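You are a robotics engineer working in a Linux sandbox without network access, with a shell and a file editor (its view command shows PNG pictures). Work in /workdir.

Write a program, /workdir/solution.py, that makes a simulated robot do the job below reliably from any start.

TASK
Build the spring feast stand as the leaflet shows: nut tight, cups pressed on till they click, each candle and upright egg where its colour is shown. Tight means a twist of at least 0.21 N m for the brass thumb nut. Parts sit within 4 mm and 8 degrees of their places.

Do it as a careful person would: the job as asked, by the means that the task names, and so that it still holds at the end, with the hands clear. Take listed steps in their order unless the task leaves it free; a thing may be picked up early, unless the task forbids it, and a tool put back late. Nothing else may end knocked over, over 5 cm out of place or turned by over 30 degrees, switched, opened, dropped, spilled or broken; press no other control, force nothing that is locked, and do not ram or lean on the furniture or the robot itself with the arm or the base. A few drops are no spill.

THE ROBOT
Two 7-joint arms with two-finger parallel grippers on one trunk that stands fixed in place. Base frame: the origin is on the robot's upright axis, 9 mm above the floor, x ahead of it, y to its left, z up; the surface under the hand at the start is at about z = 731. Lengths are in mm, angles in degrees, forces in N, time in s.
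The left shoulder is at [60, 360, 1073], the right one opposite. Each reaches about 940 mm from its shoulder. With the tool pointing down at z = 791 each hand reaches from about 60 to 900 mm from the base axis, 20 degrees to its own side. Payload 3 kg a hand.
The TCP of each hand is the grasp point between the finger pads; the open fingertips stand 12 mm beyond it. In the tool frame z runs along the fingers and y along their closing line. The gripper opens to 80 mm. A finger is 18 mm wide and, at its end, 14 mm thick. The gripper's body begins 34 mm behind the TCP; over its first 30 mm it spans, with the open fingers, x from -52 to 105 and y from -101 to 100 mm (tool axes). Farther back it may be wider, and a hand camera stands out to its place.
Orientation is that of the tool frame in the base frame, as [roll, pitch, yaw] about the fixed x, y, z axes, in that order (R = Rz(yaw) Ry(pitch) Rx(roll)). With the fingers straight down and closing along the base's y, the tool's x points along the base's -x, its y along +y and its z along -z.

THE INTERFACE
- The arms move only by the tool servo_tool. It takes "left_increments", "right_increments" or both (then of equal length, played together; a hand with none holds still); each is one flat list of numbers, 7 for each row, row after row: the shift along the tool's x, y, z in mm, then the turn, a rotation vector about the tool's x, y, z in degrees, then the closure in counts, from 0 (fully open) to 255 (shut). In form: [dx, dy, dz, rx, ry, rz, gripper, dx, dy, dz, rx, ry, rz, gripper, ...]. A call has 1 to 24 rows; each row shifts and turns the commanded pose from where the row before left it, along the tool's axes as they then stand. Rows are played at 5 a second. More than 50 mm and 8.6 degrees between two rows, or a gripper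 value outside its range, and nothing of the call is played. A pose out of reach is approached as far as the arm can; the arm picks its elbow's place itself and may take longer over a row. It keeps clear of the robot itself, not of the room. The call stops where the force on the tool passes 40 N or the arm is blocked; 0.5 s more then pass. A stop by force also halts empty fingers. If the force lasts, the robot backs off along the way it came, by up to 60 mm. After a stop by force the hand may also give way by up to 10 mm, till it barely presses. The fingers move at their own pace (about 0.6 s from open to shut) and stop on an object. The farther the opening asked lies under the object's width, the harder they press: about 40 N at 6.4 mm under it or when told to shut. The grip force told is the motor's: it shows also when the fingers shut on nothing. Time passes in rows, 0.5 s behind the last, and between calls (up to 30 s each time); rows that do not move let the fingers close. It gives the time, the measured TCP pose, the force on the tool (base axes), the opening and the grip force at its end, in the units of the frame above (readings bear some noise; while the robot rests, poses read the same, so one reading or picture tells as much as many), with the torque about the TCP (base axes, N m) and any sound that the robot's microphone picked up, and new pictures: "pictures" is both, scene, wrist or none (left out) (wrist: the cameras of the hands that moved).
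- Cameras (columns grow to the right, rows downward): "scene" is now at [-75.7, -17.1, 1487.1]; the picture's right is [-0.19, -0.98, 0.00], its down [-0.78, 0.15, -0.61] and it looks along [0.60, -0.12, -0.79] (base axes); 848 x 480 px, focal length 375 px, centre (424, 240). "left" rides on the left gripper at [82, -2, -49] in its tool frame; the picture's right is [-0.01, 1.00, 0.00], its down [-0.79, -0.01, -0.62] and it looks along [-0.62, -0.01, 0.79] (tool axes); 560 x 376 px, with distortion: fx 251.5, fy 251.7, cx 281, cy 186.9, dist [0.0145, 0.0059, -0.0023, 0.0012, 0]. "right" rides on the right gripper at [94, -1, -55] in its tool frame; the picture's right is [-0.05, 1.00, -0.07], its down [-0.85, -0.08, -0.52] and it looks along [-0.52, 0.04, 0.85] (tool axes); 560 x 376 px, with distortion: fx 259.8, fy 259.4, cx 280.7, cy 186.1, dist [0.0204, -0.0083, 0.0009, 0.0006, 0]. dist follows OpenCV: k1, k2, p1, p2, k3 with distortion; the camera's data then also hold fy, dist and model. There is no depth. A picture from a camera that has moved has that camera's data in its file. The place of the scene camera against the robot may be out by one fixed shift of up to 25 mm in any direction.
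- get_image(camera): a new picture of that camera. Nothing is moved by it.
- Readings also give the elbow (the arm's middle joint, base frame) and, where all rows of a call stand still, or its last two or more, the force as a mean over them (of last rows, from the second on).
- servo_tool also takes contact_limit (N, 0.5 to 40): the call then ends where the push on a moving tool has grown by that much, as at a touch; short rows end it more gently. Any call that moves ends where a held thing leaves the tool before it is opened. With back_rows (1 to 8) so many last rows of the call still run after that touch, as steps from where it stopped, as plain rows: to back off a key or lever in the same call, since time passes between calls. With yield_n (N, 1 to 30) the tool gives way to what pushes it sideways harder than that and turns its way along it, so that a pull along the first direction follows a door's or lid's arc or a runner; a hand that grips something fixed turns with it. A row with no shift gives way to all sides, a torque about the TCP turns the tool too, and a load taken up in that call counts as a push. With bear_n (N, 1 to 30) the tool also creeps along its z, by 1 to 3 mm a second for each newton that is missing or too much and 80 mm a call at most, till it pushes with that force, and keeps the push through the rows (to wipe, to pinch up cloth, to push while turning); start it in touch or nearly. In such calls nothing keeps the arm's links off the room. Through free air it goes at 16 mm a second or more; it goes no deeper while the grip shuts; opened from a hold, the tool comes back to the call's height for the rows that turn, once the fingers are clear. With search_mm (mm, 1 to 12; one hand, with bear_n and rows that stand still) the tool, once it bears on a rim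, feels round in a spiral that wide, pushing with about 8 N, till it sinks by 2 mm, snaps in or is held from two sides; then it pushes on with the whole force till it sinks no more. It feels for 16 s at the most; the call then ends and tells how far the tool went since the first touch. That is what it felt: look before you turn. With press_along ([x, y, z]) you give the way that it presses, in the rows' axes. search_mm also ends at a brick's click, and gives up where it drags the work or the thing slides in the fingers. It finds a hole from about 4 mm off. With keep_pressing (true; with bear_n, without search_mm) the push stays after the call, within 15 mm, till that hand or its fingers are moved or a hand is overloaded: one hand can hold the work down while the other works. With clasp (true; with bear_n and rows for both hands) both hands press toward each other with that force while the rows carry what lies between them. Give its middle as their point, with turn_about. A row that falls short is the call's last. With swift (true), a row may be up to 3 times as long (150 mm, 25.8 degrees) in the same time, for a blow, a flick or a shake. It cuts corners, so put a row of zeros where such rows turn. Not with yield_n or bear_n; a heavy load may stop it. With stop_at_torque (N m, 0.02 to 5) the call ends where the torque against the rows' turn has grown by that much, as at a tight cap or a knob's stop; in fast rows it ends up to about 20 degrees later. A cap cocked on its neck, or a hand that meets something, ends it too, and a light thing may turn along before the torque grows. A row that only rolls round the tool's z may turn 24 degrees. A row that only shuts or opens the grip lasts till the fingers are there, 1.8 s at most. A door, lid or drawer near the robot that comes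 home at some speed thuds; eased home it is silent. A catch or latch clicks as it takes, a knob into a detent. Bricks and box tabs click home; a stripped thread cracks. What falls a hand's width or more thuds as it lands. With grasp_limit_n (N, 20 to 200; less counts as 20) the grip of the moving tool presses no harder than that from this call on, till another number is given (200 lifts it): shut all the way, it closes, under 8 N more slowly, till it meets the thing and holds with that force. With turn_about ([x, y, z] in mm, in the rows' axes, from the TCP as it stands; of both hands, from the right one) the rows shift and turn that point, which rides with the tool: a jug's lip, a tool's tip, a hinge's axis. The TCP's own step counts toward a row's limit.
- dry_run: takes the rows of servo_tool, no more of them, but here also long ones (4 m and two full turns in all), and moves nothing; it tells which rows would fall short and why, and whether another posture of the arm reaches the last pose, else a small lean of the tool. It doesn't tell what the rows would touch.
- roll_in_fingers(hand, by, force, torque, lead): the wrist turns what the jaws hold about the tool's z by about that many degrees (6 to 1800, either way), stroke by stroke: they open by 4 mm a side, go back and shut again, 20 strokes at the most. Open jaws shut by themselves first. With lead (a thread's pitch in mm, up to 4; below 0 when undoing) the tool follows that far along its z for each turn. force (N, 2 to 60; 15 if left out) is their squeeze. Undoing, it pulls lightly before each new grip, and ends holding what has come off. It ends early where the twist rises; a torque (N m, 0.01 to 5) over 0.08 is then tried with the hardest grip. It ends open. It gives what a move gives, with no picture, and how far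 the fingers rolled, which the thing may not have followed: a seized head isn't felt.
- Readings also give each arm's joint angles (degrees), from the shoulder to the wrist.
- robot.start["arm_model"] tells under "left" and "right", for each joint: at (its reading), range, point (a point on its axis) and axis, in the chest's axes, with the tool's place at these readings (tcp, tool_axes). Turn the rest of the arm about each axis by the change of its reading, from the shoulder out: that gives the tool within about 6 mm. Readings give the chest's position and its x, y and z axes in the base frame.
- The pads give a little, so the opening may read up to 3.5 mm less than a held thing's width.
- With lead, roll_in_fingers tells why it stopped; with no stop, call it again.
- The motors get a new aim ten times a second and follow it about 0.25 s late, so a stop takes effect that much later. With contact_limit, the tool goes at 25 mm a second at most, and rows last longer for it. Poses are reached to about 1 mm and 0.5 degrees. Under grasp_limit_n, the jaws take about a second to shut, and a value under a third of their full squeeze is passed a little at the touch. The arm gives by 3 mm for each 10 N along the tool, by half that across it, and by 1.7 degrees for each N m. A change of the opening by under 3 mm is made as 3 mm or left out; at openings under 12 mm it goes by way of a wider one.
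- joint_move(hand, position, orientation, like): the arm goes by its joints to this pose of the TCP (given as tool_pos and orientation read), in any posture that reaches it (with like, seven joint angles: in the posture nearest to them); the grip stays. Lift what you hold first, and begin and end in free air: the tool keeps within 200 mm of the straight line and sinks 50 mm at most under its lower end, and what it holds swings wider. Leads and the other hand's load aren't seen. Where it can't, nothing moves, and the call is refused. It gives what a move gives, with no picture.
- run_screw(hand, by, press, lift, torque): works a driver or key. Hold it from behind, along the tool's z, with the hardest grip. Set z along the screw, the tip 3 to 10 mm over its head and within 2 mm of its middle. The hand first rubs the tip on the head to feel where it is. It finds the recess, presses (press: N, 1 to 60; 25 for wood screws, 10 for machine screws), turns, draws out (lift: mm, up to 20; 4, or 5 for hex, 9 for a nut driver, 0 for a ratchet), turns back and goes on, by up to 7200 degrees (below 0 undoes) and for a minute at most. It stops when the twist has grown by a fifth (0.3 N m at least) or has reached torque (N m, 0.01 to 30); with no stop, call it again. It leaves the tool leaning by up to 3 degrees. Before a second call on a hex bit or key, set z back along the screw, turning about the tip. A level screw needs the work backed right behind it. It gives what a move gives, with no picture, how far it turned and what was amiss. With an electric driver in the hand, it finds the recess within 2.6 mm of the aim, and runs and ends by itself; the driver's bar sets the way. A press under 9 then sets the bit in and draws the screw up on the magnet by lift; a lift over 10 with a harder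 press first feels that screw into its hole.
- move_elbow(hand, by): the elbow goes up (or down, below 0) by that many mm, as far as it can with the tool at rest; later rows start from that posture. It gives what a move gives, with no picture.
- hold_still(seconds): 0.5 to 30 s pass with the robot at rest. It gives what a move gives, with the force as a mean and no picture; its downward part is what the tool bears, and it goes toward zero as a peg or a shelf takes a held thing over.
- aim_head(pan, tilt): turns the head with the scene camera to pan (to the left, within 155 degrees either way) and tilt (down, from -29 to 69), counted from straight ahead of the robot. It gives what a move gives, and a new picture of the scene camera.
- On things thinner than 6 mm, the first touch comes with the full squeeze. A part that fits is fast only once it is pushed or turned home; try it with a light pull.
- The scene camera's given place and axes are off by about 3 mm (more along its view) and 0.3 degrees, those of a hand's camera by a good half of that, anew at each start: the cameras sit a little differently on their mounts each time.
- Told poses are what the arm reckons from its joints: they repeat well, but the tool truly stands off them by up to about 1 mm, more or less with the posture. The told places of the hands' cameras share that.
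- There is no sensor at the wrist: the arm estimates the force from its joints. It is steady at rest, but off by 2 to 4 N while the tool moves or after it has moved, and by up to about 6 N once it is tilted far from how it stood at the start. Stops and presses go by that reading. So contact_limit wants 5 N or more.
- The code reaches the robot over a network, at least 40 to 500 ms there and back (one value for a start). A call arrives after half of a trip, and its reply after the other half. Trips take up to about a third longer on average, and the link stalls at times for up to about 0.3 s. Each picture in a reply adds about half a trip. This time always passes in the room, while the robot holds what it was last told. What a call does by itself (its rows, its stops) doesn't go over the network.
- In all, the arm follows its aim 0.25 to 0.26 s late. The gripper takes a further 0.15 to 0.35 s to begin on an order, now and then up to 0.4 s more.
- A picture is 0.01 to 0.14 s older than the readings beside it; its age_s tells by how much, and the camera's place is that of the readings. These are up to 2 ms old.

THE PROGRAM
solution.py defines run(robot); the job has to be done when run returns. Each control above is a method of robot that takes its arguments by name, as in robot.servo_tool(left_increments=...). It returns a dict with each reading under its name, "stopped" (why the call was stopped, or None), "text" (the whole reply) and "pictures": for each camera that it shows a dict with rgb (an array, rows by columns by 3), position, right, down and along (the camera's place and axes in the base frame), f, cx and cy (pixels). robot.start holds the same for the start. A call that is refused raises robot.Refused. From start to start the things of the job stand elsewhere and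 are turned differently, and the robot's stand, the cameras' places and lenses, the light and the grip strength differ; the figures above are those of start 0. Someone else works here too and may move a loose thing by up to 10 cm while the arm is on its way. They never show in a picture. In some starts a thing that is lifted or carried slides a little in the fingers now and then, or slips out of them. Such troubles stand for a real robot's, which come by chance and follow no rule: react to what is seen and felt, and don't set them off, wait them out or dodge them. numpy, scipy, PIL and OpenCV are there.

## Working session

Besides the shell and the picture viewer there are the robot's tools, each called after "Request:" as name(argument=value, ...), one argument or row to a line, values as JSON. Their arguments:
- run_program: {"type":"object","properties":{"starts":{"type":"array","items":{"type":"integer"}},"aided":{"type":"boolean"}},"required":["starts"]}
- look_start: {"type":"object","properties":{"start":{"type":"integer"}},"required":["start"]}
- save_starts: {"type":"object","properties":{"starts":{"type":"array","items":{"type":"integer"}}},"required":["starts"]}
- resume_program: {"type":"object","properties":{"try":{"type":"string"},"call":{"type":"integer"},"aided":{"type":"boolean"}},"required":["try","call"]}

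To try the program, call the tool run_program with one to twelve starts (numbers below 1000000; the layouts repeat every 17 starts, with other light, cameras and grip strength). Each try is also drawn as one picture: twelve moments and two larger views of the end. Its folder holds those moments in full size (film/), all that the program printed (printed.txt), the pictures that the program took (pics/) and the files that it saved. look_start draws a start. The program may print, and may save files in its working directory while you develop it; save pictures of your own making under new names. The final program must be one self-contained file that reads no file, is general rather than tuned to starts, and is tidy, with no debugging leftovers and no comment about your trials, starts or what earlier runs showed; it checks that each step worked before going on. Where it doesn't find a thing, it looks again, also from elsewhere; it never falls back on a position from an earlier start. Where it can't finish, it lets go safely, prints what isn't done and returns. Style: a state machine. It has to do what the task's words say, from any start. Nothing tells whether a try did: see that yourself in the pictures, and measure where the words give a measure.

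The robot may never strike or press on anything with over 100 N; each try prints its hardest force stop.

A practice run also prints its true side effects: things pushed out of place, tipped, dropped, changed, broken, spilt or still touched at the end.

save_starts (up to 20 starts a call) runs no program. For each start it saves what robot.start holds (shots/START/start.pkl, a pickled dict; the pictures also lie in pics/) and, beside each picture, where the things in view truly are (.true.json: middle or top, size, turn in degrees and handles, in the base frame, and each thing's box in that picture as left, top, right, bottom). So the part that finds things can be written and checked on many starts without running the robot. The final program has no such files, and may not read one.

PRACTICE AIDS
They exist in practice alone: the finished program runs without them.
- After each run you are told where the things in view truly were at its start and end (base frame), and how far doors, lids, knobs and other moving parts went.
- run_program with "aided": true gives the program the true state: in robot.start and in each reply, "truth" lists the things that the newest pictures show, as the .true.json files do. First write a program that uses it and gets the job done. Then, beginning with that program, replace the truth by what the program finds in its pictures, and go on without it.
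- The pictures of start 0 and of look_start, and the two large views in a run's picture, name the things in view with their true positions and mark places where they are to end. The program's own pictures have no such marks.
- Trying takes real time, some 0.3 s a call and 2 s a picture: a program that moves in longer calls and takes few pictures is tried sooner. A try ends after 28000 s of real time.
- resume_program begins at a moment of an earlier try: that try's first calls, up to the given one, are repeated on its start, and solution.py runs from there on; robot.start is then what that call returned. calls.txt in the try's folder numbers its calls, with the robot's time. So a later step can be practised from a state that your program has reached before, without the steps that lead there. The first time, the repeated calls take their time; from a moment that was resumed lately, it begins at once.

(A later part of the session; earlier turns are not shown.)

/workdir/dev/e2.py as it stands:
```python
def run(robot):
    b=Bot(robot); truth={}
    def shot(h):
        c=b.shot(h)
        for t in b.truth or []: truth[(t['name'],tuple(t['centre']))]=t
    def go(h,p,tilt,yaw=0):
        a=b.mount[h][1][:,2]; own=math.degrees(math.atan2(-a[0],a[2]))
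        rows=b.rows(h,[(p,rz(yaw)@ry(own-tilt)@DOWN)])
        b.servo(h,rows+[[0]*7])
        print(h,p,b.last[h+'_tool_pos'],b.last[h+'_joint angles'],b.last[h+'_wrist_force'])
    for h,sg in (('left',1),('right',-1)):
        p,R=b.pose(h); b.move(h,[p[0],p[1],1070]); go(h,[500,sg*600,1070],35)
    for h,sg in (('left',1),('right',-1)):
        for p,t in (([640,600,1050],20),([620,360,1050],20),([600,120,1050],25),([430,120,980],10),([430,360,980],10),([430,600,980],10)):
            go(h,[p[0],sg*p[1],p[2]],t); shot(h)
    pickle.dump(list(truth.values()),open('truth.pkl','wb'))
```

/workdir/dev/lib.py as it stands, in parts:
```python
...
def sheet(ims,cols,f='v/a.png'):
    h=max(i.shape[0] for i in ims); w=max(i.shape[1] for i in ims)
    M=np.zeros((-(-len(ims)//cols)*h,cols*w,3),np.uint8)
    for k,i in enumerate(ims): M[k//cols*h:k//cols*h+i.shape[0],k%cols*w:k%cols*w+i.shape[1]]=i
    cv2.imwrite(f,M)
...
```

Request:
run_program(
  starts=[129,130,131,132,133,134,135,136,137,144],
)

```text
start 129: the program ran to its end; ended at 2070 s after 932 calls; force stops 0; side effects: none; picture: runs/051_start129/film.png
truly, at the start (base frame, mm): copper feast stand middle [495.0, 27.0, 796.0], turned -76.0 degrees; walnut hub block middle [386.0, 295.0, 750.0], turned 118.0 degrees; copper top dish middle [403.0, 417.0, 754.0], turned 154.0 degrees; ribboned wheat pot middle [534.0, 385.0, 784.0], turned -13.0 degrees; brass candle arm middle [652.0, 469.0, 745.0], turned 112.0 degrees; red feast candle middle [630.0, -376.0, 782.0], turned 25.0 degrees; red wooden egg middle [531.0, -341.0, 768.0], turned -57.0 degrees; brass candle arm middle [673.0, 163.0, 745.0], turned -91.0 degrees; blue feast candle middle [593.0, -198.0, 782.0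], turned -116.0 degrees; blue wooden egg middle [317.0, -38.0, 757.0], turned -14.0 degrees; brass candle arm middle [732.0, 384.0, 745.0], turned 173.0 degrees; green feast candle middle [596.0, -260.0, 782.0], turned 147.0 degrees; green wooden egg middle [435.0, -327.0, 766.0], turned 146.0 degrees; brass candle arm middle [451.0, 212.0, 754.0], turned 172.0 degrees; yellow feast candle middle [602.0, -342.0, 782.0], turned -7.0 degrees; yellow wooden egg middle [525.0, -275.0, 768.0], turned -149.0 degrees
truly, at the end (base frame, mm): copper feast stand middle [497.0, 26.0, 796.0], turned -76.0 degrees; walnut hub block middle [497.0, 26.0, 825.0], turned -165.0 degrees; copper top dish middle [497.0, 26.0, 848.0], turned 144.0 degrees; ribboned wheat pot middle [498.0, 27.0, 892.0], turned -34.0 degrees; brass candle arm middle [441.0, 11.0, 833.0], turned -165.0 degrees; red feast candle middle [522.0, -67.0, 896.0], turned 55.0 degrees; red wooden egg middle [540.0, 99.0, 764.0], turned -73.0 degrees; brass candle arm middle [512.0, -30.0, 833.0], turned -75.0 degrees; blue feast candle middle [590.0, 51.0, 896.0], turned -97.0 degrees; blue wooden egg middle [424.0, 70.0, 764.0], turned -27.0 degrees; brass candle arm middle [482.0, 82.0, 833.0], turned 105.0 degrees; green feast candle middle [472.0, 119.0, 896.0], turned 174.0 degrees; green wooden egg middle [454.0, -46.0, 764.0], turned -127.0 degrees; brass candle arm middle [553.0, 41.0, 833.0], turned 15.0 degrees; yellow feast candle middle [404.0, 2.0, 896.0], turned 28.0 degrees; yellow wooden egg middle [570.0, -17.0, 764.0], turned -154.0 degrees
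pick (hub): the part is not where it was
locate (hub): the part is not where it was
align (arm): there is no room to put the part down
locate (nut): the part is not where it was
locate (nut): the part is not where it was
locate (nut): the part is not where it was
locate (nut): the part can't be made out
locate (nut): the part is not where it was
locate (nut): the part is not where it was
locate (nut): the part is not where it was
locate (nut): the part is not where it was
locate (nut): the part is not where it was
locate (nut): the part is not where it was
locate (nut): no free way for the hand
locate (nut): no free way for the hand
The blue candle sits askew, and is set anew.
The feast stand is built.

start 130: the program ran to its end; ended at 1772 s after 759 calls; force stops 0; side effects: none; picture: runs/051_start130/film.png
truly, at the start (base frame, mm): copper feast stand middle [550.0, 81.0, 807.0], turned -96.0 degrees; walnut hub block middle [401.0, 346.0, 760.0], turned -154.0 degrees; copper top dish middle [424.0, 444.0, 764.0], turned -86.0 degrees; ribboned wheat pot middle [342.0, 172.0, 785.0], turned -89.0 degrees; brass candle arm middle [656.0, 518.0, 755.0], turned 114.0 degrees; red feast candle middle [648.0, -358.0, 793.0], turned -57.0 degrees; red wooden egg middle [749.0, -363.0, 767.0], turned -149.0 degrees; brass candle arm middle [688.0, 190.0, 755.0], turned -79.0 degrees; blue feast candle middle [628.0, -269.0, 793.0], turned 3.0 degrees; blue wooden egg middle [518.0, -90.0, 776.0], turned -115.0 degrees; brass candle arm middle [346.0, 564.0, 755.0], turned 32.0 degrees; green feast candle middle [656.0, -128.0, 793.0], turned 93.0 degrees; green wooden egg middle [558.0, -191.0, 779.0], turned -155.0 degrees; brass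 candle arm middle [411.0, 269.0, 763.0], turned 69.0 degrees; yellow feast candle middle [650.0, -224.0, 793.0], turned 49.0 degrees; yellow wooden egg middle [555.0, -259.0, 779.0], turned 158.0 degrees
truly, at the end (base frame, mm): copper feast stand middle [551.0, 81.0, 807.0], turned -96.0 degrees; walnut hub block middle [552.0, 81.0, 836.0], turned -96.0 degrees; copper top dish middle [552.0, 81.0, 860.0], turned -85.0 degrees; ribboned wheat pot middle [551.0, 81.0, 904.0], turned -85.0 degrees; brass candle arm middle [493.0, 87.0, 845.0], turned 174.0 degrees; red feast candle middle [542.0, -16.0, 909.0], turned -35.0 degrees; red wooden egg middle [618.0, 135.0, 775.0], turned 179.0 degrees; brass candle arm middle [546.0, 22.0, 845.0], turned -96.0 degrees; blue feast candle middle [648.0, 71.0, 910.0], turned 1.0 degrees; blue wooden egg middle [496.0, 147.0, 775.0], turned -114.0 degrees; brass candle arm middle [610.0, 75.0, 845.0], turned -6.0 degrees; green feast candle middle [561.0, 178.0, 909.0], turned 110.0 degrees; green wooden egg middle [484.0, 26.0, 775.0], turned -93.0 degrees; brass candle arm middle [557.0, 140.0, 845.0], turned 84.0 degrees; yellow feast candle middle [454.0, 91.0, 909.0], turned 64.0 degrees; yellow wooden egg middle [606.0, 14.0, 775.0], turned 129.0 degrees
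pick (dish): the dish slipped out of the fingers
The feast stand is built.

start 131: the program ran to its end; ended at 1678 s after 793 calls; force stops 0; side effects: none; picture: runs/051_start131/film.png
truly, at the start (base frame, mm): copper feast stand middle [576.0, -26.0, 797.0], turned -96.0 degrees; walnut hub block middle [449.0, 273.0, 751.0], turned 73.0 degrees; copper top dish middle [478.0, 376.0, 755.0], turned 88.0 degrees; ribboned wheat pot middle [667.0, 156.0, 784.0], turned -94.0 degrees; brass candle arm middle [840.0, 299.0, 747.0], turned 19.0 degrees; red feast candle middle [645.0, -279.0, 783.0], turned 151.0 degrees; red wooden egg middle [531.0, -494.0, 758.0], turned -148.0 degrees; brass candle arm middle [744.0, 191.0, 747.0], turned 97.0 degrees; blue feast candle middle [665.0, -220.0, 783.0], turned -154.0 degrees; blue wooden egg middle [745.0, -299.0, 758.0], turned -76.0 degrees; brass candle arm middle [728.0, 411.0, 749.0], turned -5.0 degrees; green feast candle middle [692.0, -417.0, 783.0], turned 109.0 degrees; green wooden egg middle [591.0, -364.0, 769.0], turned -26.0 degrees; brass candle arm middle [452.0, 467.0, 747.0], turned 34.0 degrees; yellow feast candle middle [693.0, -330.0, 783.0], turned -132.0 degrees; yellow wooden egg middle [583.0, -298.0, 769.0], turned 147.0 degrees
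truly, at the end (base frame, mm): copper feast stand middle [576.0, -26.0, 797.0], turned -96.0 degrees; walnut hub block middle [576.0, -26.0, 825.0], turned 84.0 degrees; copper top dish middle [577.0, -26.0, 849.0], turned 39.0 degrees; ribboned wheat pot middle [577.0, -25.0, 891.0], turned -116.0 degrees; brass candle arm middle [582.0, 32.0, 833.0], turned 84.0 degrees; red feast candle middle [567.0, -120.0, 896.0], turned 160.0 degrees; red wooden egg middle [641.0, 27.0, 765.0], turned -54.0 degrees; brass candle arm middle [519.0, -20.0, 834.0], turned 174.0 degrees; blue feast candle middle [671.0, -35.0, 896.0], turned -139.0 degrees; blue wooden egg middle [524.0, 39.0, 765.0], turned -2.0 degrees; brass candle arm middle [571.0, -83.0, 833.0], turned -96.0 degrees; green feast candle middle [586.0, 69.0, 896.0], turned 145.0 degrees; green wooden egg middle [511.0, -78.0, 765.0], turned -24.0 degrees; brass candle arm middle [633.0, -31.0, 833.0], turned -6.0 degrees; yellow feast candle middle [483.0, -16.0, 897.0], turned -109.0 degrees; yellow wooden egg middle [629.0, -91.0, 765.0], turned 162.0 degrees
pick (hub): the part is not where it was
locate (hub): the part is not where it was
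locate (arm): the part is not where it was
pick (cup): the fingers missed the part
The feast stand is built.

start 132: the program ran to its end; ended at 1586 s after 820 calls; force stops 0; side effects: none; picture: runs/051_start132/film.png
truly, at the start (base frame, mm): copper feast stand middle [551.0, -121.0, 810.0], turned -97.0 degrees; walnut hub block middle [422.0, 200.0, 763.0], turned -163.0 degrees; copper top dish middle [475.0, 324.0, 767.0], turned 132.0 degrees; ribboned wheat pot middle [370.0, -64.0, 788.0], turned -4.0 degrees; brass candle arm middle [681.0, 213.0, 767.0], turned -105.0 degrees; red feast candle middle [616.0, -425.0, 796.0], turned 131.0 degrees; red wooden egg middle [490.0, -609.0, 770.0], turned 119.0 degrees; brass candle arm middle [626.0, 391.0, 758.0], turned 174.0 degrees; blue feast candle middle [589.0, -363.0, 796.0], turned -13.0 degrees; blue wooden egg middle [308.0, -497.0, 770.0], turned 33.0 degrees; brass candle arm middle [625.0, 252.0, 767.0], turned -148.0 degrees; green feast candle middle [578.0, -522.0, 796.0], turned 35.0 degrees; green wooden egg middle [503.0, -388.0, 781.0], turned 123.0 degrees; brass candle arm middle [547.0, 140.0, 767.0], turned 113.0 degrees; yellow feast candle middle [594.0, -314.0, 796.0], turned -29.0 degrees; yellow wooden egg middle [508.0, -457.0, 781.0], turned -45.0 degrees
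truly, at the end (base frame, mm): copper feast stand middle [552.0, -121.0, 810.0], turned -97.0 degrees; walnut hub block middle [552.0, -121.0, 839.0], turned 174.0 degrees; copper top dish middle [551.0, -121.0, 864.0], turned 108.0 degrees; ribboned wheat pot middle [553.0, -123.0, 908.0], turned -4.0 degrees; brass candle arm middle [493.0, -115.0, 848.0], turned 174.0 degrees; red feast candle middle [541.0, -219.0, 913.0], turned 142.0 degrees; red wooden egg middle [620.0, -68.0, 777.0], turned 103.0 degrees; brass candle arm middle [558.0, -62.0, 848.0], turned 84.0 degrees; blue feast candle middle [650.0, -132.0, 913.0], turned -38.0 degrees; blue wooden egg middle [499.0, -53.0, 777.0], turned -141.0 degrees; brass candle arm middle [546.0, -180.0, 848.0], turned -96.0 degrees; green feast candle middle [561.0, -24.0, 913.0], turned 75.0 degrees; green wooden egg middle [483.0, -174.0, 777.0], turned 77.0 degrees; brass candle arm middle [611.0, -127.0, 848.0], turned -6.0 degrees; yellow feast candle middle [455.0, -111.0, 914.0], turned 2.0 degrees; yellow wooden egg middle [604.0, -190.0, 777.0], turned -11.0 degrees
pick (arm): the arm slipped out of the fingers
locate (arm): the part is not where it was
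pick (nut): the nut slipped out of the fingers
locate (nut): the part is not where it was
locate (nut): the part can't be made out
locate (nut): the part is not where it was
The feast stand is built.

start 133: the program ran to its end; ended at 1638 s after 823 calls; force stops 0; side effects: none; picture: runs/051_start133/film.png
truly, at the start (base frame, mm): copper feast stand middle [484.0, 116.0, 805.0], turned -101.0 degrees; walnut hub block middle [332.0, 377.0, 761.0], turned -143.0 degrees; copper top dish middle [336.0, 493.0, 764.0], turned 137.0 degrees; ribboned wheat pot middle [311.0, 204.0, 784.0], turned 153.0 degrees; brass candle arm middle [639.0, 581.0, 756.0], turned -52.0 degrees; red feast candle middle [568.0, -120.0, 791.0], turned -159.0 degrees; red wooden egg middle [700.0, -263.0, 767.0], turned -56.0 degrees; brass candle arm middle [479.0, 265.0, 756.0], turned -172.0 degrees; yellow feast candle middle [611.0, -224.0, 791.0], turned -17.0 degrees; yellow wooden egg middle [525.0, -248.0, 778.0], turned -35.0 degrees; brass candle arm middle [397.0, 627.0, 756.0], turned -91.0 degrees; green feast candle middle [611.0, -273.0, 791.0], turned -154.0 degrees; green wooden egg middle [508.0, -187.0, 777.0], turned 9.0 degrees; brass candle arm middle [394.0, 338.0, 765.0], turned -2.0 degrees; blue feast candle middle [579.0, -173.0, 791.0], turned 125.0 degrees; blue wooden egg middle [725.0, -198.0, 767.0], turned 172.0 degrees
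truly, at the end (base frame, mm): copper feast stand middle [486.0, 116.0, 805.0], turned -101.0 degrees; walnut hub block middle [486.0, 115.0, 832.0], turned -101.0 degrees; copper top dish middle [486.0, 115.0, 854.0], turned 144.0 degrees; ribboned wheat pot middle [486.0, 115.0, 896.0], turned 155.0 degrees; brass candle arm middle [540.0, 105.0, 840.0], turned -11.0 degrees; red feast candle middle [468.0, 25.0, 900.0], turned -150.0 degrees; red wooden egg middle [553.0, 161.0, 774.0], turned 160.0 degrees; brass candle arm middle [475.0, 61.0, 839.0], turned -101.0 degrees; yellow feast candle middle [576.0, 97.0, 900.0], turned 59.0 degrees; yellow wooden egg middle [441.0, 183.0, 774.0], turned -127.0 degrees; brass candle arm middle [432.0, 126.0, 840.0], turned 169.0 degrees; green feast candle middle [504.0, 204.0, 901.0], turned -125.0 degrees; green wooden egg middle [419.0, 71.0, 774.0], turned -8.0 degrees; brass candle arm middle [497.0, 169.0, 840.0], turned 79.0 degrees; blue feast candle middle [396.0, 134.0, 900.0], turned 105.0 degrees; blue wooden egg middle [531.0, 49.0, 774.0], turned -180.0 degrees
pick (cup): the cup slipped out of the fingers
The blue candle sits askew, and is set anew.
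The feast stand is built.

start 134: the program ran to its end; ended at 1501 s after 733 calls; force stops 0; side effects: none; picture: runs/051_start134/film.png
truly, at the start (base frame, mm): copper feast stand middle [485.0, 140.0, 801.0], turned -87.0 degrees; walnut hub block middle [377.0, 385.0, 757.0], turned 129.0 degrees; copper top dish middle [398.0, 481.0, 761.0], turned 30.0 degrees; ribboned wheat pot middle [282.0, 482.0, 781.0], turned -110.0 degrees; brass candle arm middle [562.0, 486.0, 761.0], turned -37.0 degrees; red feast candle middle [595.0, -147.0, 788.0], turned 88.0 degrees; red wooden egg middle [702.0, -241.0, 764.0], turned 179.0 degrees; brass candle arm middle [462.0, 630.0, 753.0], turned 134.0 degrees; blue feast candle middle [598.0, -190.0, 788.0], turned -48.0 degrees; blue wooden egg middle [305.0, 127.0, 764.0], turned -1.0 degrees; brass candle arm middle [724.0, 447.0, 753.0], turned 34.0 degrees; green feast candle middle [607.0, -317.0, 788.0], turned 114.0 degrees; green wooden egg middle [509.0, -197.0, 774.0], turned -112.0 degrees; brass candle arm middle [643.0, 220.0, 753.0], turned 87.0 degrees; yellow feast candle middle [598.0, -233.0, 788.0], turned -5.0 degrees; yellow wooden egg middle [514.0, -260.0, 774.0], turned 129.0 degrees
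truly, at the end (base frame, mm): copper feast stand middle [485.0, 140.0, 801.0], turned -88.0 degrees; walnut hub block middle [485.0, 140.0, 828.0], turned -177.0 degrees; copper top dish middle [486.0, 140.0, 851.0], turned -39.0 degrees; ribboned wheat pot middle [485.0, 138.0, 892.0], turned -141.0 degrees; brass candle arm middle [540.0, 142.0, 836.0], turned 2.0 degrees; red feast candle middle [490.0, 48.0, 897.0], turned 100.0 degrees; red wooden egg middle [540.0, 199.0, 770.0], turned -122.0 degrees; brass candle arm middle [430.0, 137.0, 836.0], turned -177.0 degrees; blue feast candle middle [577.0, 143.0, 897.0], turned -71.0 degrees; blue wooden egg middle [426.0, 195.0, 770.0], turned 14.0 degrees; brass candle arm middle [487.0, 84.0, 836.0], turned -87.0 degrees; green feast candle middle [482.0, 232.0, 897.0], turned 147.0 degrees; green wooden egg middle [430.0, 81.0, 770.0], turned -48.0 degrees; brass candle arm middle [483.0, 195.0, 836.0], turned 92.0 degrees; yellow feast candle middle [393.0, 136.0, 897.0], turned 24.0 degrees; yellow wooden egg middle [544.0, 85.0, 770.0], turned 92.0 degrees
The feast stand is built.

start 135: the program ran to its end; ended at 2507 s after 1079 calls; force stops 0; side effects: none; picture: runs/051_start135/film.png
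truly, at the start (base frame, mm): copper feast stand middle [558.0, -1.0, 793.0], turned -82.0 degrees; walnut hub block middle [531.0, 293.0, 749.0], turned -163.0 degrees; copper top dish middle [551.0, 415.0, 753.0], turned 132.0 degrees; ribboned wheat pot middle [421.0, 312.0, 773.0], turned 90.0 degrees; brass candle arm middle [815.0, 345.0, 744.0], turned -125.0 degrees; red feast candle middle [647.0, -275.0, 780.0], turned -98.0 degrees; red wooden egg middle [720.0, -175.0, 749.0], turned -44.0 degrees; brass candle arm middle [713.0, 512.0, 744.0], turned 137.0 degrees; blue feast candle middle [628.0, -176.0, 780.0], turned -126.0 degrees; blue wooden egg middle [504.0, -170.0, 764.0], turned 135.0 degrees; brass candle arm middle [545.0, 496.0, 744.0], turned 155.0 degrees; green feast candle middle [625.0, -213.0, 780.0], turned 29.0 degrees; green wooden egg middle [550.0, -254.0, 766.0], turned -177.0 degrees; brass candle arm middle [608.0, 206.0, 753.0], turned -89.0 degrees; yellow feast candle middle [655.0, -395.0, 780.0], turned -127.0 degrees; yellow wooden egg middle [560.0, -317.0, 766.0], turned 100.0 degrees
truly, at the end (base frame, mm): copper feast stand middle [561.0, 0.0, 793.0], turned -83.0 degrees; walnut hub block middle [561.0, 0.0, 821.0], turned 8.0 degrees; copper top dish middle [560.0, 0.0, 844.0], turned 83.0 degrees; ribboned wheat pot middle [561.0, 0.0, 885.0], turned 68.0 degrees; brass candle arm middle [616.0, 8.0, 829.0], turned 8.0 degrees; red feast candle middle [573.0, -91.0, 890.0], turned -82.0 degrees; red wooden egg middle [610.0, 64.0, 762.0], turned 105.0 degrees; brass candle arm middle [506.0, -7.0, 829.0], turned -172.0 degrees; blue feast candle middle [652.0, 12.0, 891.0], turned -168.0 degrees; blue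 wooden egg middle [496.0, 50.0, 762.0], turned 141.0 degrees; brass candle arm middle [553.0, 55.0, 829.0], turned 98.0 degrees; green feast candle middle [549.0, 91.0, 891.0], turned 46.0 degrees; green wooden egg middle [511.0, -65.0, 762.0], turned -129.0 degrees; brass candle arm middle [568.0, -55.0, 829.0], turned -82.0 degrees; yellow feast candle middle [469.0, -12.0, 890.0], turned -90.0 degrees; yellow wooden egg middle [625.0, -50.0, 762.0], turned 98.0 degrees
align (red egg): there is no room to put the part down
insert (red egg): the part does not go into its seat
align (red egg): there is no room to put the part down
align (red egg): there is no room to put the part down
align (red egg): there is no room to put the part down
align (red egg): there is no room to put the part down
The red egg sits askew, and is set anew.
The red egg sits askew, and is set anew.
align (arm): the arm slipped out of the fingers
pick (arm): the arm slipped out of the fingers
pick (arm): the arm slipped out of the fingers
locate (arm): the part is not where it was
pick (red candle): the red candle slipped out of the fingers
The feast stand is built.

start 136: the program ran to its end; ended at 2003 s after 846 calls; force stops 0; side effects: none; picture: runs/051_start136/film.png
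truly, at the start (base frame, mm): copper feast stand middle [446.0, -135.0, 795.0], turned -78.0 degrees; walnut hub block middle [372.0, 144.0, 749.0], turned -91.0 degrees; copper top dish middle [398.0, 239.0, 753.0], turned -64.0 degrees; ribboned wheat pot middle [400.0, 58.0, 783.0], turned -112.0 degrees; brass candle arm middle [719.0, 219.0, 744.0], turned 77.0 degrees; red feast candle middle [502.0, -433.0, 781.0], turned -96.0 degrees; red wooden egg middle [232.0, -415.0, 756.0], turned 89.0 degrees; brass candle arm middle [592.0, 84.0, 752.0], turned -151.0 degrees; blue feast candle middle [521.0, -397.0, 781.0], turned -153.0 degrees; blue wooden egg middle [416.0, -495.0, 767.0], turned 162.0 degrees; brass candle arm middle [595.0, 203.0, 756.0], turned 83.0 degrees; green feast candle middle [497.0, -524.0, 781.0], turned 23.0 degrees; green wooden egg middle [426.0, -429.0, 767.0], turned 81.0 degrees; brass candle arm middle [597.0, 2.0, 749.0], turned -14.0 degrees; yellow feast candle middle [516.0, -558.0, 781.0], turned 126.0 degrees; yellow wooden egg middle [506.0, -341.0, 765.0], turned -114.0 degrees
truly, at the end (base frame, mm): copper feast stand middle [447.0, -136.0, 795.0], turned -78.0 degrees; walnut hub block middle [447.0, -136.0, 824.0], turned 12.0 degrees; copper top dish middle [448.0, -136.0, 848.0], turned -45.0 degrees; ribboned wheat pot middle [447.0, -136.0, 891.0], turned -113.0 degrees; brass candle arm middle [504.0, -124.0, 832.0], turned 12.0 degrees; red feast candle middle [467.0, -230.0, 896.0], turned -81.0 degrees; red wooden egg middle [494.0, -64.0, 763.0], turned 107.0 degrees; brass candle arm middle [390.0, -148.0, 832.0], turned -168.0 degrees; blue feast candle middle [542.0, -116.0, 896.0], turned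 -145.0 degrees; blue wooden egg middle [376.0, -89.0, 763.0], turned 148.0 degrees; brass candle arm middle [435.0, -79.0, 832.0], turned 102.0 degrees; green feast candle middle [427.0, -42.0, 896.0], turned 79.0 degrees; green wooden egg middle [401.0, -207.0, 763.0], turned 73.0 degrees; brass candle arm middle [459.0, -193.0, 832.0], turned -78.0 degrees; yellow feast candle middle [353.0, -156.0, 896.0], turned 167.0 degrees; yellow wooden egg middle [519.0, -182.0, 763.0], turned 1.0 degrees
The blue candle sits askew, and is set anew.
The yellow candle sits askew, and is set anew.
The feast stand is built.

start 137: the program ran to its end; ended at 1888 s after 786 calls; force stops 0; side effects: none; picture: runs/051_start137/film.png
truly, at the start (base frame, mm): copper feast stand middle [475.0, 21.0, 796.0], turned -100.0 degrees; walnut hub block middle [396.0, 315.0, 752.0], turned 70.0 degrees; copper top dish middle [381.0, 419.0, 756.0], turned -121.0 degrees; ribboned wheat pot middle [632.0, 126.0, 761.0], turned -176.0 degrees; brass candle arm middle [718.0, 237.0, 748.0], turned 172.0 degrees; red feast candle middle [545.0, -380.0, 783.0], turned 81.0 degrees; red wooden egg middle [490.0, -485.0, 759.0], turned 120.0 degrees; brass candle arm middle [798.0, 311.0, 748.0], turned 160.0 degrees; blue feast candle middle [538.0, -241.0, 783.0], turned -26.0 degrees; blue wooden egg middle [466.0, -283.0, 769.0], turned -35.0 degrees; green feast candle middle [541.0, -280.0, 783.0], turned 118.0 degrees; green wooden egg middle [504.0, -190.0, 767.0], turned -53.0 degrees; brass candle arm middle [315.0, 349.0, 748.0], turned 99.0 degrees; yellow feast candle middle [536.0, -441.0, 783.0], turned 33.0 degrees; yellow wooden egg middle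 [459.0, -346.0, 769.0], turned 87.0 degrees; brass thumb nut middle [336.0, 216.0, 749.0], turned -94.0 degrees
truly, at the end (base frame, mm): copper feast stand middle [538.0, -44.0, 796.0], turned -99.0 degrees; walnut hub block middle [538.0, -44.0, 824.0], turned 80.0 degrees; copper top dish middle [538.0, -44.0, 846.0], turned 161.0 degrees; ribboned wheat pot middle [539.0, -46.0, 888.0], turned 167.0 degrees; brass candle arm middle [483.0, -34.0, 831.0], turned 170.0 degrees; red feast candle middle [522.0, -135.0, 892.0], turned 98.0 degrees; red wooden egg middle [604.0, 3.0, 766.0], turned -148.0 degrees; brass candle arm middle [528.0, -99.0, 831.0], turned -100.0 degrees; blue feast candle middle [629.0, -60.0, 892.0], turned -68.0 degrees; blue wooden egg middle [491.0, 21.0, 766.0], turned -72.0 degrees; green feast candle middle [555.0, 47.0, 892.0], turned 137.0 degrees; green wooden egg middle [473.0, -92.0, 766.0], turned -8.0 degrees; brass candle arm middle [548.0, 11.0, 831.0], turned 80.0 degrees; yellow feast candle middle [448.0, -28.0, 892.0], turned 68.0 degrees; yellow wooden egg middle [586.0, -110.0, 765.0], turned 70.0 degrees; brass candle cup middle [522.0, -134.0, 856.0], turned -175.0 degrees
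read_leaflet (start): the stand is not where it was
The feast stand is built.

start 144: the program ran to its end; ended at 1747 s after 723 calls; force stops 0; side effects: none; picture: runs/051_start144/film.png
truly, at the start (base frame, mm): copper feast stand middle [447.0, -52.0, 808.0], turned -82.0 degrees; walnut hub block middle [341.0, 252.0, 762.0], turned -99.0 degrees; copper top dish middle [381.0, 345.0, 766.0], turned 97.0 degrees; brass candle arm middle [621.0, 271.0, 757.0], turned -109.0 degrees; red feast candle middle [515.0, -477.0, 794.0], turned -67.0 degrees; red wooden egg middle [436.0, -325.0, 780.0], turned 98.0 degrees; brass candle arm middle [511.0, 152.0, 766.0], turned -166.0 degrees; yellow feast candle middle [549.0, -380.0, 794.0], turned -159.0 degrees; yellow wooden egg middle [435.0, -392.0, 780.0], turned -32.0 degrees; brass candle arm middle [425.0, 461.0, 757.0], turned -142.0 degrees; green feast candle middle [530.0, -327.0, 794.0], turned -164.0 degrees; green wooden egg middle [368.0, -453.0, 778.0], turned -157.0 degrees; brass candle arm middle [531.0, 393.0, 764.0], turned -95.0 degrees; blue feast candle middle [516.0, -246.0, 794.0], turned 2.0 degrees; blue wooden egg middle [255.0, 20.0, 769.0], turned 105.0 degrees; brass candle cup middle [265.0, -66.0, 758.0], turned -20.0 degrees
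truly, at the end (base frame, mm): copper feast stand middle [450.0, -51.0, 808.0], turned -83.0 degrees; walnut hub block middle [450.0, -51.0, 837.0], turned -172.0 degrees; copper top dish middle [449.0, -50.0, 861.0], turned 31.0 degrees; ribboned wheat pot middle [451.0, -51.0, 904.0], turned 24.0 degrees; brass candle arm middle [508.0, -43.0, 845.0], turned 8.0 degrees; red feast candle middle [462.0, -147.0, 909.0], turned -39.0 degrees; red wooden egg middle [502.0, 16.0, 776.0], turned 83.0 degrees; yellow feast candle middle [546.0, -38.0, 909.0], turned -123.0 degrees; yellow wooden egg middle [383.0, 1.0, 776.0], turned 68.0 degrees; brass candle arm middle [442.0, 7.0, 846.0], turned 98.0 degrees; green feast candle middle [437.0, 44.0, 910.0], turned -128.0 degrees; green wooden egg middle [398.0, -118.0, 776.0], turned -135.0 degrees; brass candle arm middle [392.0, -59.0, 845.0], turned -172.0 degrees; blue feast candle middle [354.0, -64.0, 909.0], turned 47.0 degrees; blue wooden egg middle [517.0, -103.0, 776.0], turned 140.0 degrees; brass candle cup middle [355.0, -64.0, 871.0], turned -17.0 degrees
The feast stand is built.
```

```bash
cd /workdir; cat /tmp/e1.py | head -40; echo ------; cat /tmp/e2.py | head -40; ls runs/051_start129 runs/051_start129/film; head -5 runs/051_start129/calls.txt
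```

```text
import sys; sys.path.insert(0,'/workdir/dev')
from lib import *
C={119:(446,-135,795),120:(476,23,796),121:(520,-9,795),122:(472,-132,798),123:(577,-88,799),124:(536,107,808),125:(491,-95,808),126:(425,56,812),127:(448,-53,808),128:(531,-141,800)}
ims=[]
for n,c in C.items():
    fs=sorted(glob.glob(f'runs/043_start{n}/pics/*.png'),key=lambda f:int(os.path.basename(f).split('_')[0]))[-24:]
    P=np.vstack([vec(*c)+circle(125,-55,12),vec(*c)+circle(100,145,12)])
    vs=[loadview(f) for f in fs]; k=max(range(len(vs)),key=lambda k:(vs[k].inside(vs[k].project(P)).mean()+0.004*k)); v=vs[k]
    uv=v.project(P); m=(uv.min(0)+uv.max(0))/2; h=np.ptp(uv,axis=0).max()/2; s=150/h
    ims.append(label(cv2.warpAffine(v.raw[...,::-1],np.array([[-s,0,150+s*m[0]],[0,-s,150+s*m[1]]]),(300,300),flags=cv2.INTER_CUBIC),f'{n} {k-24}'))
sheet(ims,5)
------
import sys; sys.path.insert(0,'/workdir/dev')
from lib import *
# stand(x,y,yaw), candles r b g y, eggs r b g y, hub, dish, pot
T={119:[(446,-135,-78),(466,-230),(541,-115),(426,-41),(351,-155),(492,-64),(375,-89),(400,-206),(517,-181),(446,-135),(446,-135),(445,-135)],
120:[(476,23,-104),(453,-66),(564,0),(500,112),(386,46),(545,64),(434,92),(406,-19),(517,-47),(476,23),(476,22),(475,23)],
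121:[(520,-9,-90),(521,-105),(617,-8),(519,86),(424,-11),(580,51),(461,51),(460,-68),(580,-69),(520,-9),(521,-9),(520,-10)],
122:[(472,-132,-107),(445,-223),(563,-160),(501,-41),(382,-104),(546,-94),(433,-59),(398,-171),(511,-206),(473,-132),(471,-132),(473,-132)],
123:[(577,-88,-82),(589,-183),None,None,None,(628,-21),(511,-37),(526,-154),(644,-138),(577,-88),(577,-87),(577,-87)],
124:[(536,107,-91),(534,10),(439,110),(539,205),(635,104),(598,167),(597,46),(475,47),(476,169),(537,107),(537,107),(538,108)],
125:[(491,-95,-101),(473,-184),(579,-113),(510,-6),(402,-77),(557,-51),(447,-29),(425,-140),(535,-162),(491,-95),(490,-95),(491,-95)],
126:[(425,56,-91),(426,-37),(518,58),(424,150),(331,56),(484,113),(368,115),(366,-1),(482,-3),(425,56),(425,57),(424,56)],
127:[(448,-53,-82),(462,-149),(353,-67),(435,42),(545,-39),(499,15),(516,-104),(397,-121),(380,-2),(448,-53),(448,-52),(449,-54)],
128:[(531,-141,-82),(544,-230),(620,-128),(517,-52),(441,-154),(579,-77),(467,-93),(483,-204),(594,-189),(530,-141),(530,-140),(531,-141)]}
ims=[]; col=[(0,0,220),(220,60,0),(0,170,0),(0,220,240)]
for n,t in T.items():
    S=level(vec(*t[0][:2],0),t[0][2]); L=[None if p is None else S.local(vec(*p,0)) for p in t[1:]]
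    s=np.mean([norm(p) for p in L[4:8]])/RING_CIRCLE
    off=lambda p,c:min(norm(p-s*q) for q in c)
    print(n,'candles',*['%.1f'%off(p,[(SOCKET_CIRCLE+ARM_REACH)*R[:,0] for R in QUARTERS]) for p in L[:4] if p is not None],'eggs %.1f'%max(off(p,RING_PLACES) for p in L[4:8]),'middle %.1f'%max(norm(p) for p in L[8:]))
    fs=sorted((f for f in glob.glob(f'runs/043_start{n}/pics/*.png') if '/000_' not in f),key=lambda f:int(os.path.basename(f).split('_')[0]))
    im=cv2.resize(cv2.imread(fs[8])[::-1,::-1][120:350,100:460],(320,204),interpolation=cv2.INTER_AREA); im=np.vstack([im,np.full((80,320,3),255,np.uint8)])
    for k,p in enumerate(L[:8]):
        if p is not None: cv2.circle(im,(int(160+p[0]*.35),int(244-p[1]*.35)),4+3*(k>3),col[k%4],-1)
    ims.append(label(im,str(n)))
sheet(ims,5)
runs/051_start129:
calls.txt
film
film.png
pics
printed.txt
solution.py

runs/051_start129/film:
00_0s.png
01_83s.png
02_127s.png
03_206s.png
04_301s.png
05_479s.png
06_665s.png
07_1021s.png
08_1200s.png
09_1480s.png
10_1728s.png
11_2070s.png
1 1.2 s servo_tool
2 2.1 s servo_tool
3 3.3 s servo_tool
4 5.2 s servo_tool
5 6.4 s servo_tool
```

View /workdir/runs/051_start129/film.png

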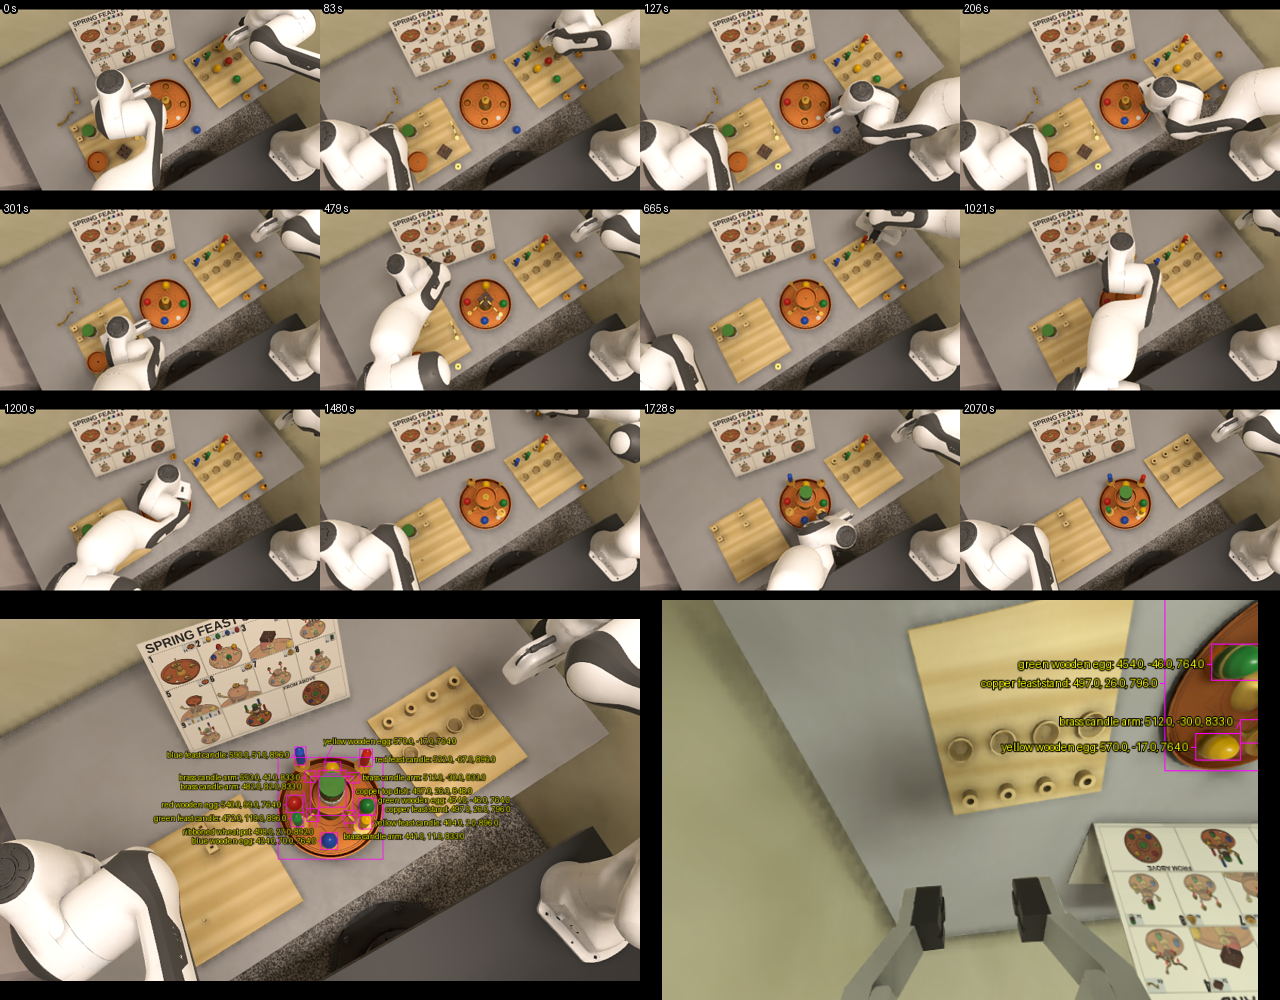

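```bash
cd /workdir; python - <<'E'
import re
T='''T={129:[(497,26,-76),(522,-67),(590,51),(472,119),(404,2),(540,99),(424,70),(454,-46),(570,-17),(497,26),(497,26),(498,27)],
130:[(551,81,-96),(542,-16),(648,71),(561,178),(454,91),(618,135),(496,147),(484,26),(606,14),(552,81),(552,81),(551,81)],
131:[(576,-26,-96),(567,-120),(671,-35),(586,69),(483,-16),(641,27),(524,39),(511,-78),(629,-91),(576,-26),(577,-26),(577,-25)],
132:[(552,-121,-97),(541,-219),(650,-132),(561,-24),(455,-111),(620,-68),(499,-53),(483,-174),(604,-190),(552,-121),(551,-121),(553,-123)],
133:[(486,116,-101),(468,25),(396,134),(504,204),(576,97),(553,161),(531,49),(419,71),(441,183),(486,115),(486,115),(486,115)],
134:[(485,140,-88),(490,48),(577,143),(482,232),(393,136),(540,199),(426,195),(430,81),(544,85),(485,140),(486,140),(485,138)],
135:[(561,0,-83),(573,-91),(652,12),(549,91),(469,-12),(610,64),(496,50),(511,-65),(625,-50),(561,0),(560,0),(561,0)],
136:[(447,-136,-78),(467,-230),(542,-116),(427,-42),(353,-156),(494,-64),(376,-89),(401,-207),(519,-182),(447,-136),(448,-136),(447,-136)],
137:[(538,-44,-99),(522,-135),(629,-60),(555,47),(448,-28),(604,3),(491,21),(473,-92),(586,-110),(538,-44),(538,-44),(539,-46)],
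144:[(450,-51,-83),(462,-147),(354,-64),(437,44),(546,-38),(502,16),(517,-103),(398,-118),(383,1),(450,-51),(449,-50),(451,-51)]}
'''
s=open('/tmp/e2.py').read(); s=s[:s.index('T={')]+T+s[s.index('ims=[]; col'):]
open('/tmp/e4.py','w').write(s.replace('043_','051_').replace('sheet(ims,5)',"sheet(ims,5,'v/b.png')"))
s=open('/tmp/e1.py').read()
s=re.sub(r'C=\{.*\}','C={129:(497,26,796),130:(551,81,807),131:(576,-26,797),132:(552,-121,810),133:(486,116,805),134:(485,140,801),135:(561,0,793),136:(447,-136,795),137:(538,-44,796),144:(450,-51,808)}',s)
open('/tmp/e3.py','w').write(s.replace('043_','051_'))
E
python /tmp/e3.py; python /tmp/e4.py; cat runs/051_*/printed.txt | sed 's/^[a-z_]* ([a-z ]*): //' | sed 's/the .* slipped/X slipped/; s/The .* \(egg\|candle\) sits/\1 sits/' | sort | uniq -c | sort -rn; md5sum solution.py runs/051_start129/solution.py; grep -nE "open\(|pickle|truth|imwrite|/workdir|^import|^from" solution.py
```

```text
129 candles 3.5 3.5 3.5 2.9 eggs 0.8 middle 1.4
130 candles 2.6 2.4 2.4 2.4 eggs 1.3 middle 1.0
131 candles 2.5 3.5 3.5 1.5 eggs 0.6 middle 1.4
132 candles 3.5 3.5 3.6 2.9 eggs 1.5 middle 2.2
133 candles 3.9 2.9 1.3 3.4 eggs 0.2 middle 1.0
134 candles 3.7 3.2 3.2 3.3 eggs 0.0 middle 2.0
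135 candles 2.2 2.2 2.2 3.1 eggs 1.2 middle 1.0
136 candles 2.2 3.1 2.2 2.2 eggs 0.8 middle 1.0
137 candles 3.6 3.6 4.3 2.8 eggs 0.8 middle 2.2
144 candles 3.3 3.7 2.8 3.7 eggs 0.3 middle 1.4
     18 the part is not where it was
     10 The feast stand is built.
      8 X slipped out of the fingers
      6 there is no room to put the part down
      4 candle sits askew, and is set anew.
      2 the part can't be made out
      2 no free way for the hand
      2 egg sits askew, and is set anew.
      1 the stand is not where it was
      1 the part does not go into its seat
      1 the fingers missed the part
6087bbd9bb0c2fd1c365781341d4ad06  solution.py
6087bbd9bb0c2fd1c365781341d4ad06  runs/051_start129/solution.py
7:import itertools
8:import math
9:from contextlib import suppress
10:from dataclasses import dataclass, replace
11:from enum import Enum, auto
12:from functools import cached_property, lru_cache
14:import cv2
15:import numpy as np
16:from scipy.optimize import least_squares, minimize
17:from scipy.spatial import ConvexHull, cKDTree
18:from scipy.spatial.transform import Rotation
```

View /workdir/v/a.png

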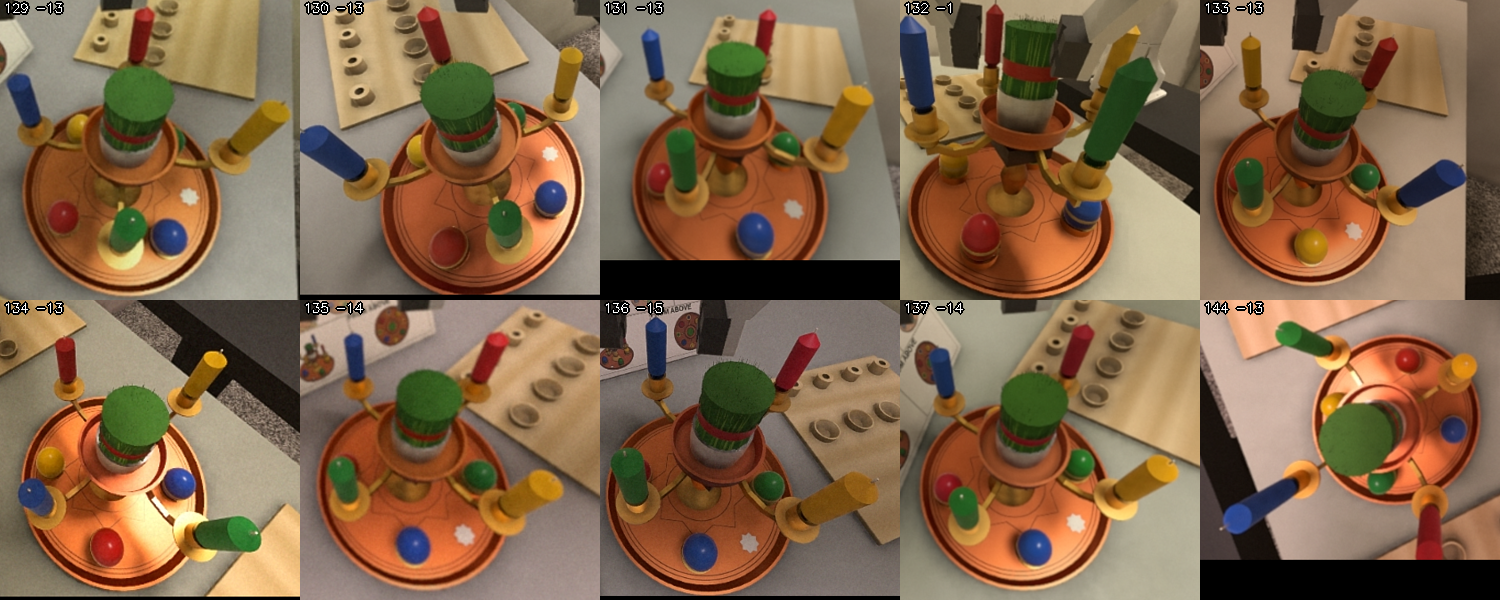

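View /workdir/v/b.png

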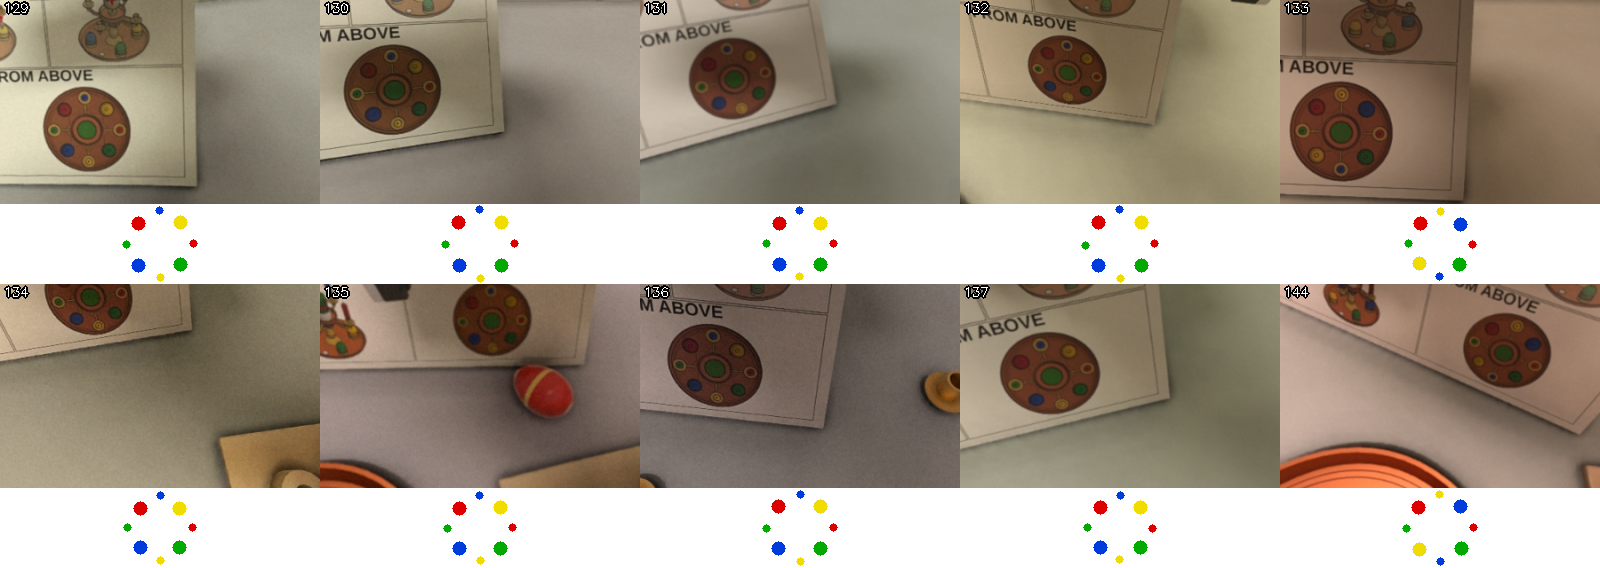

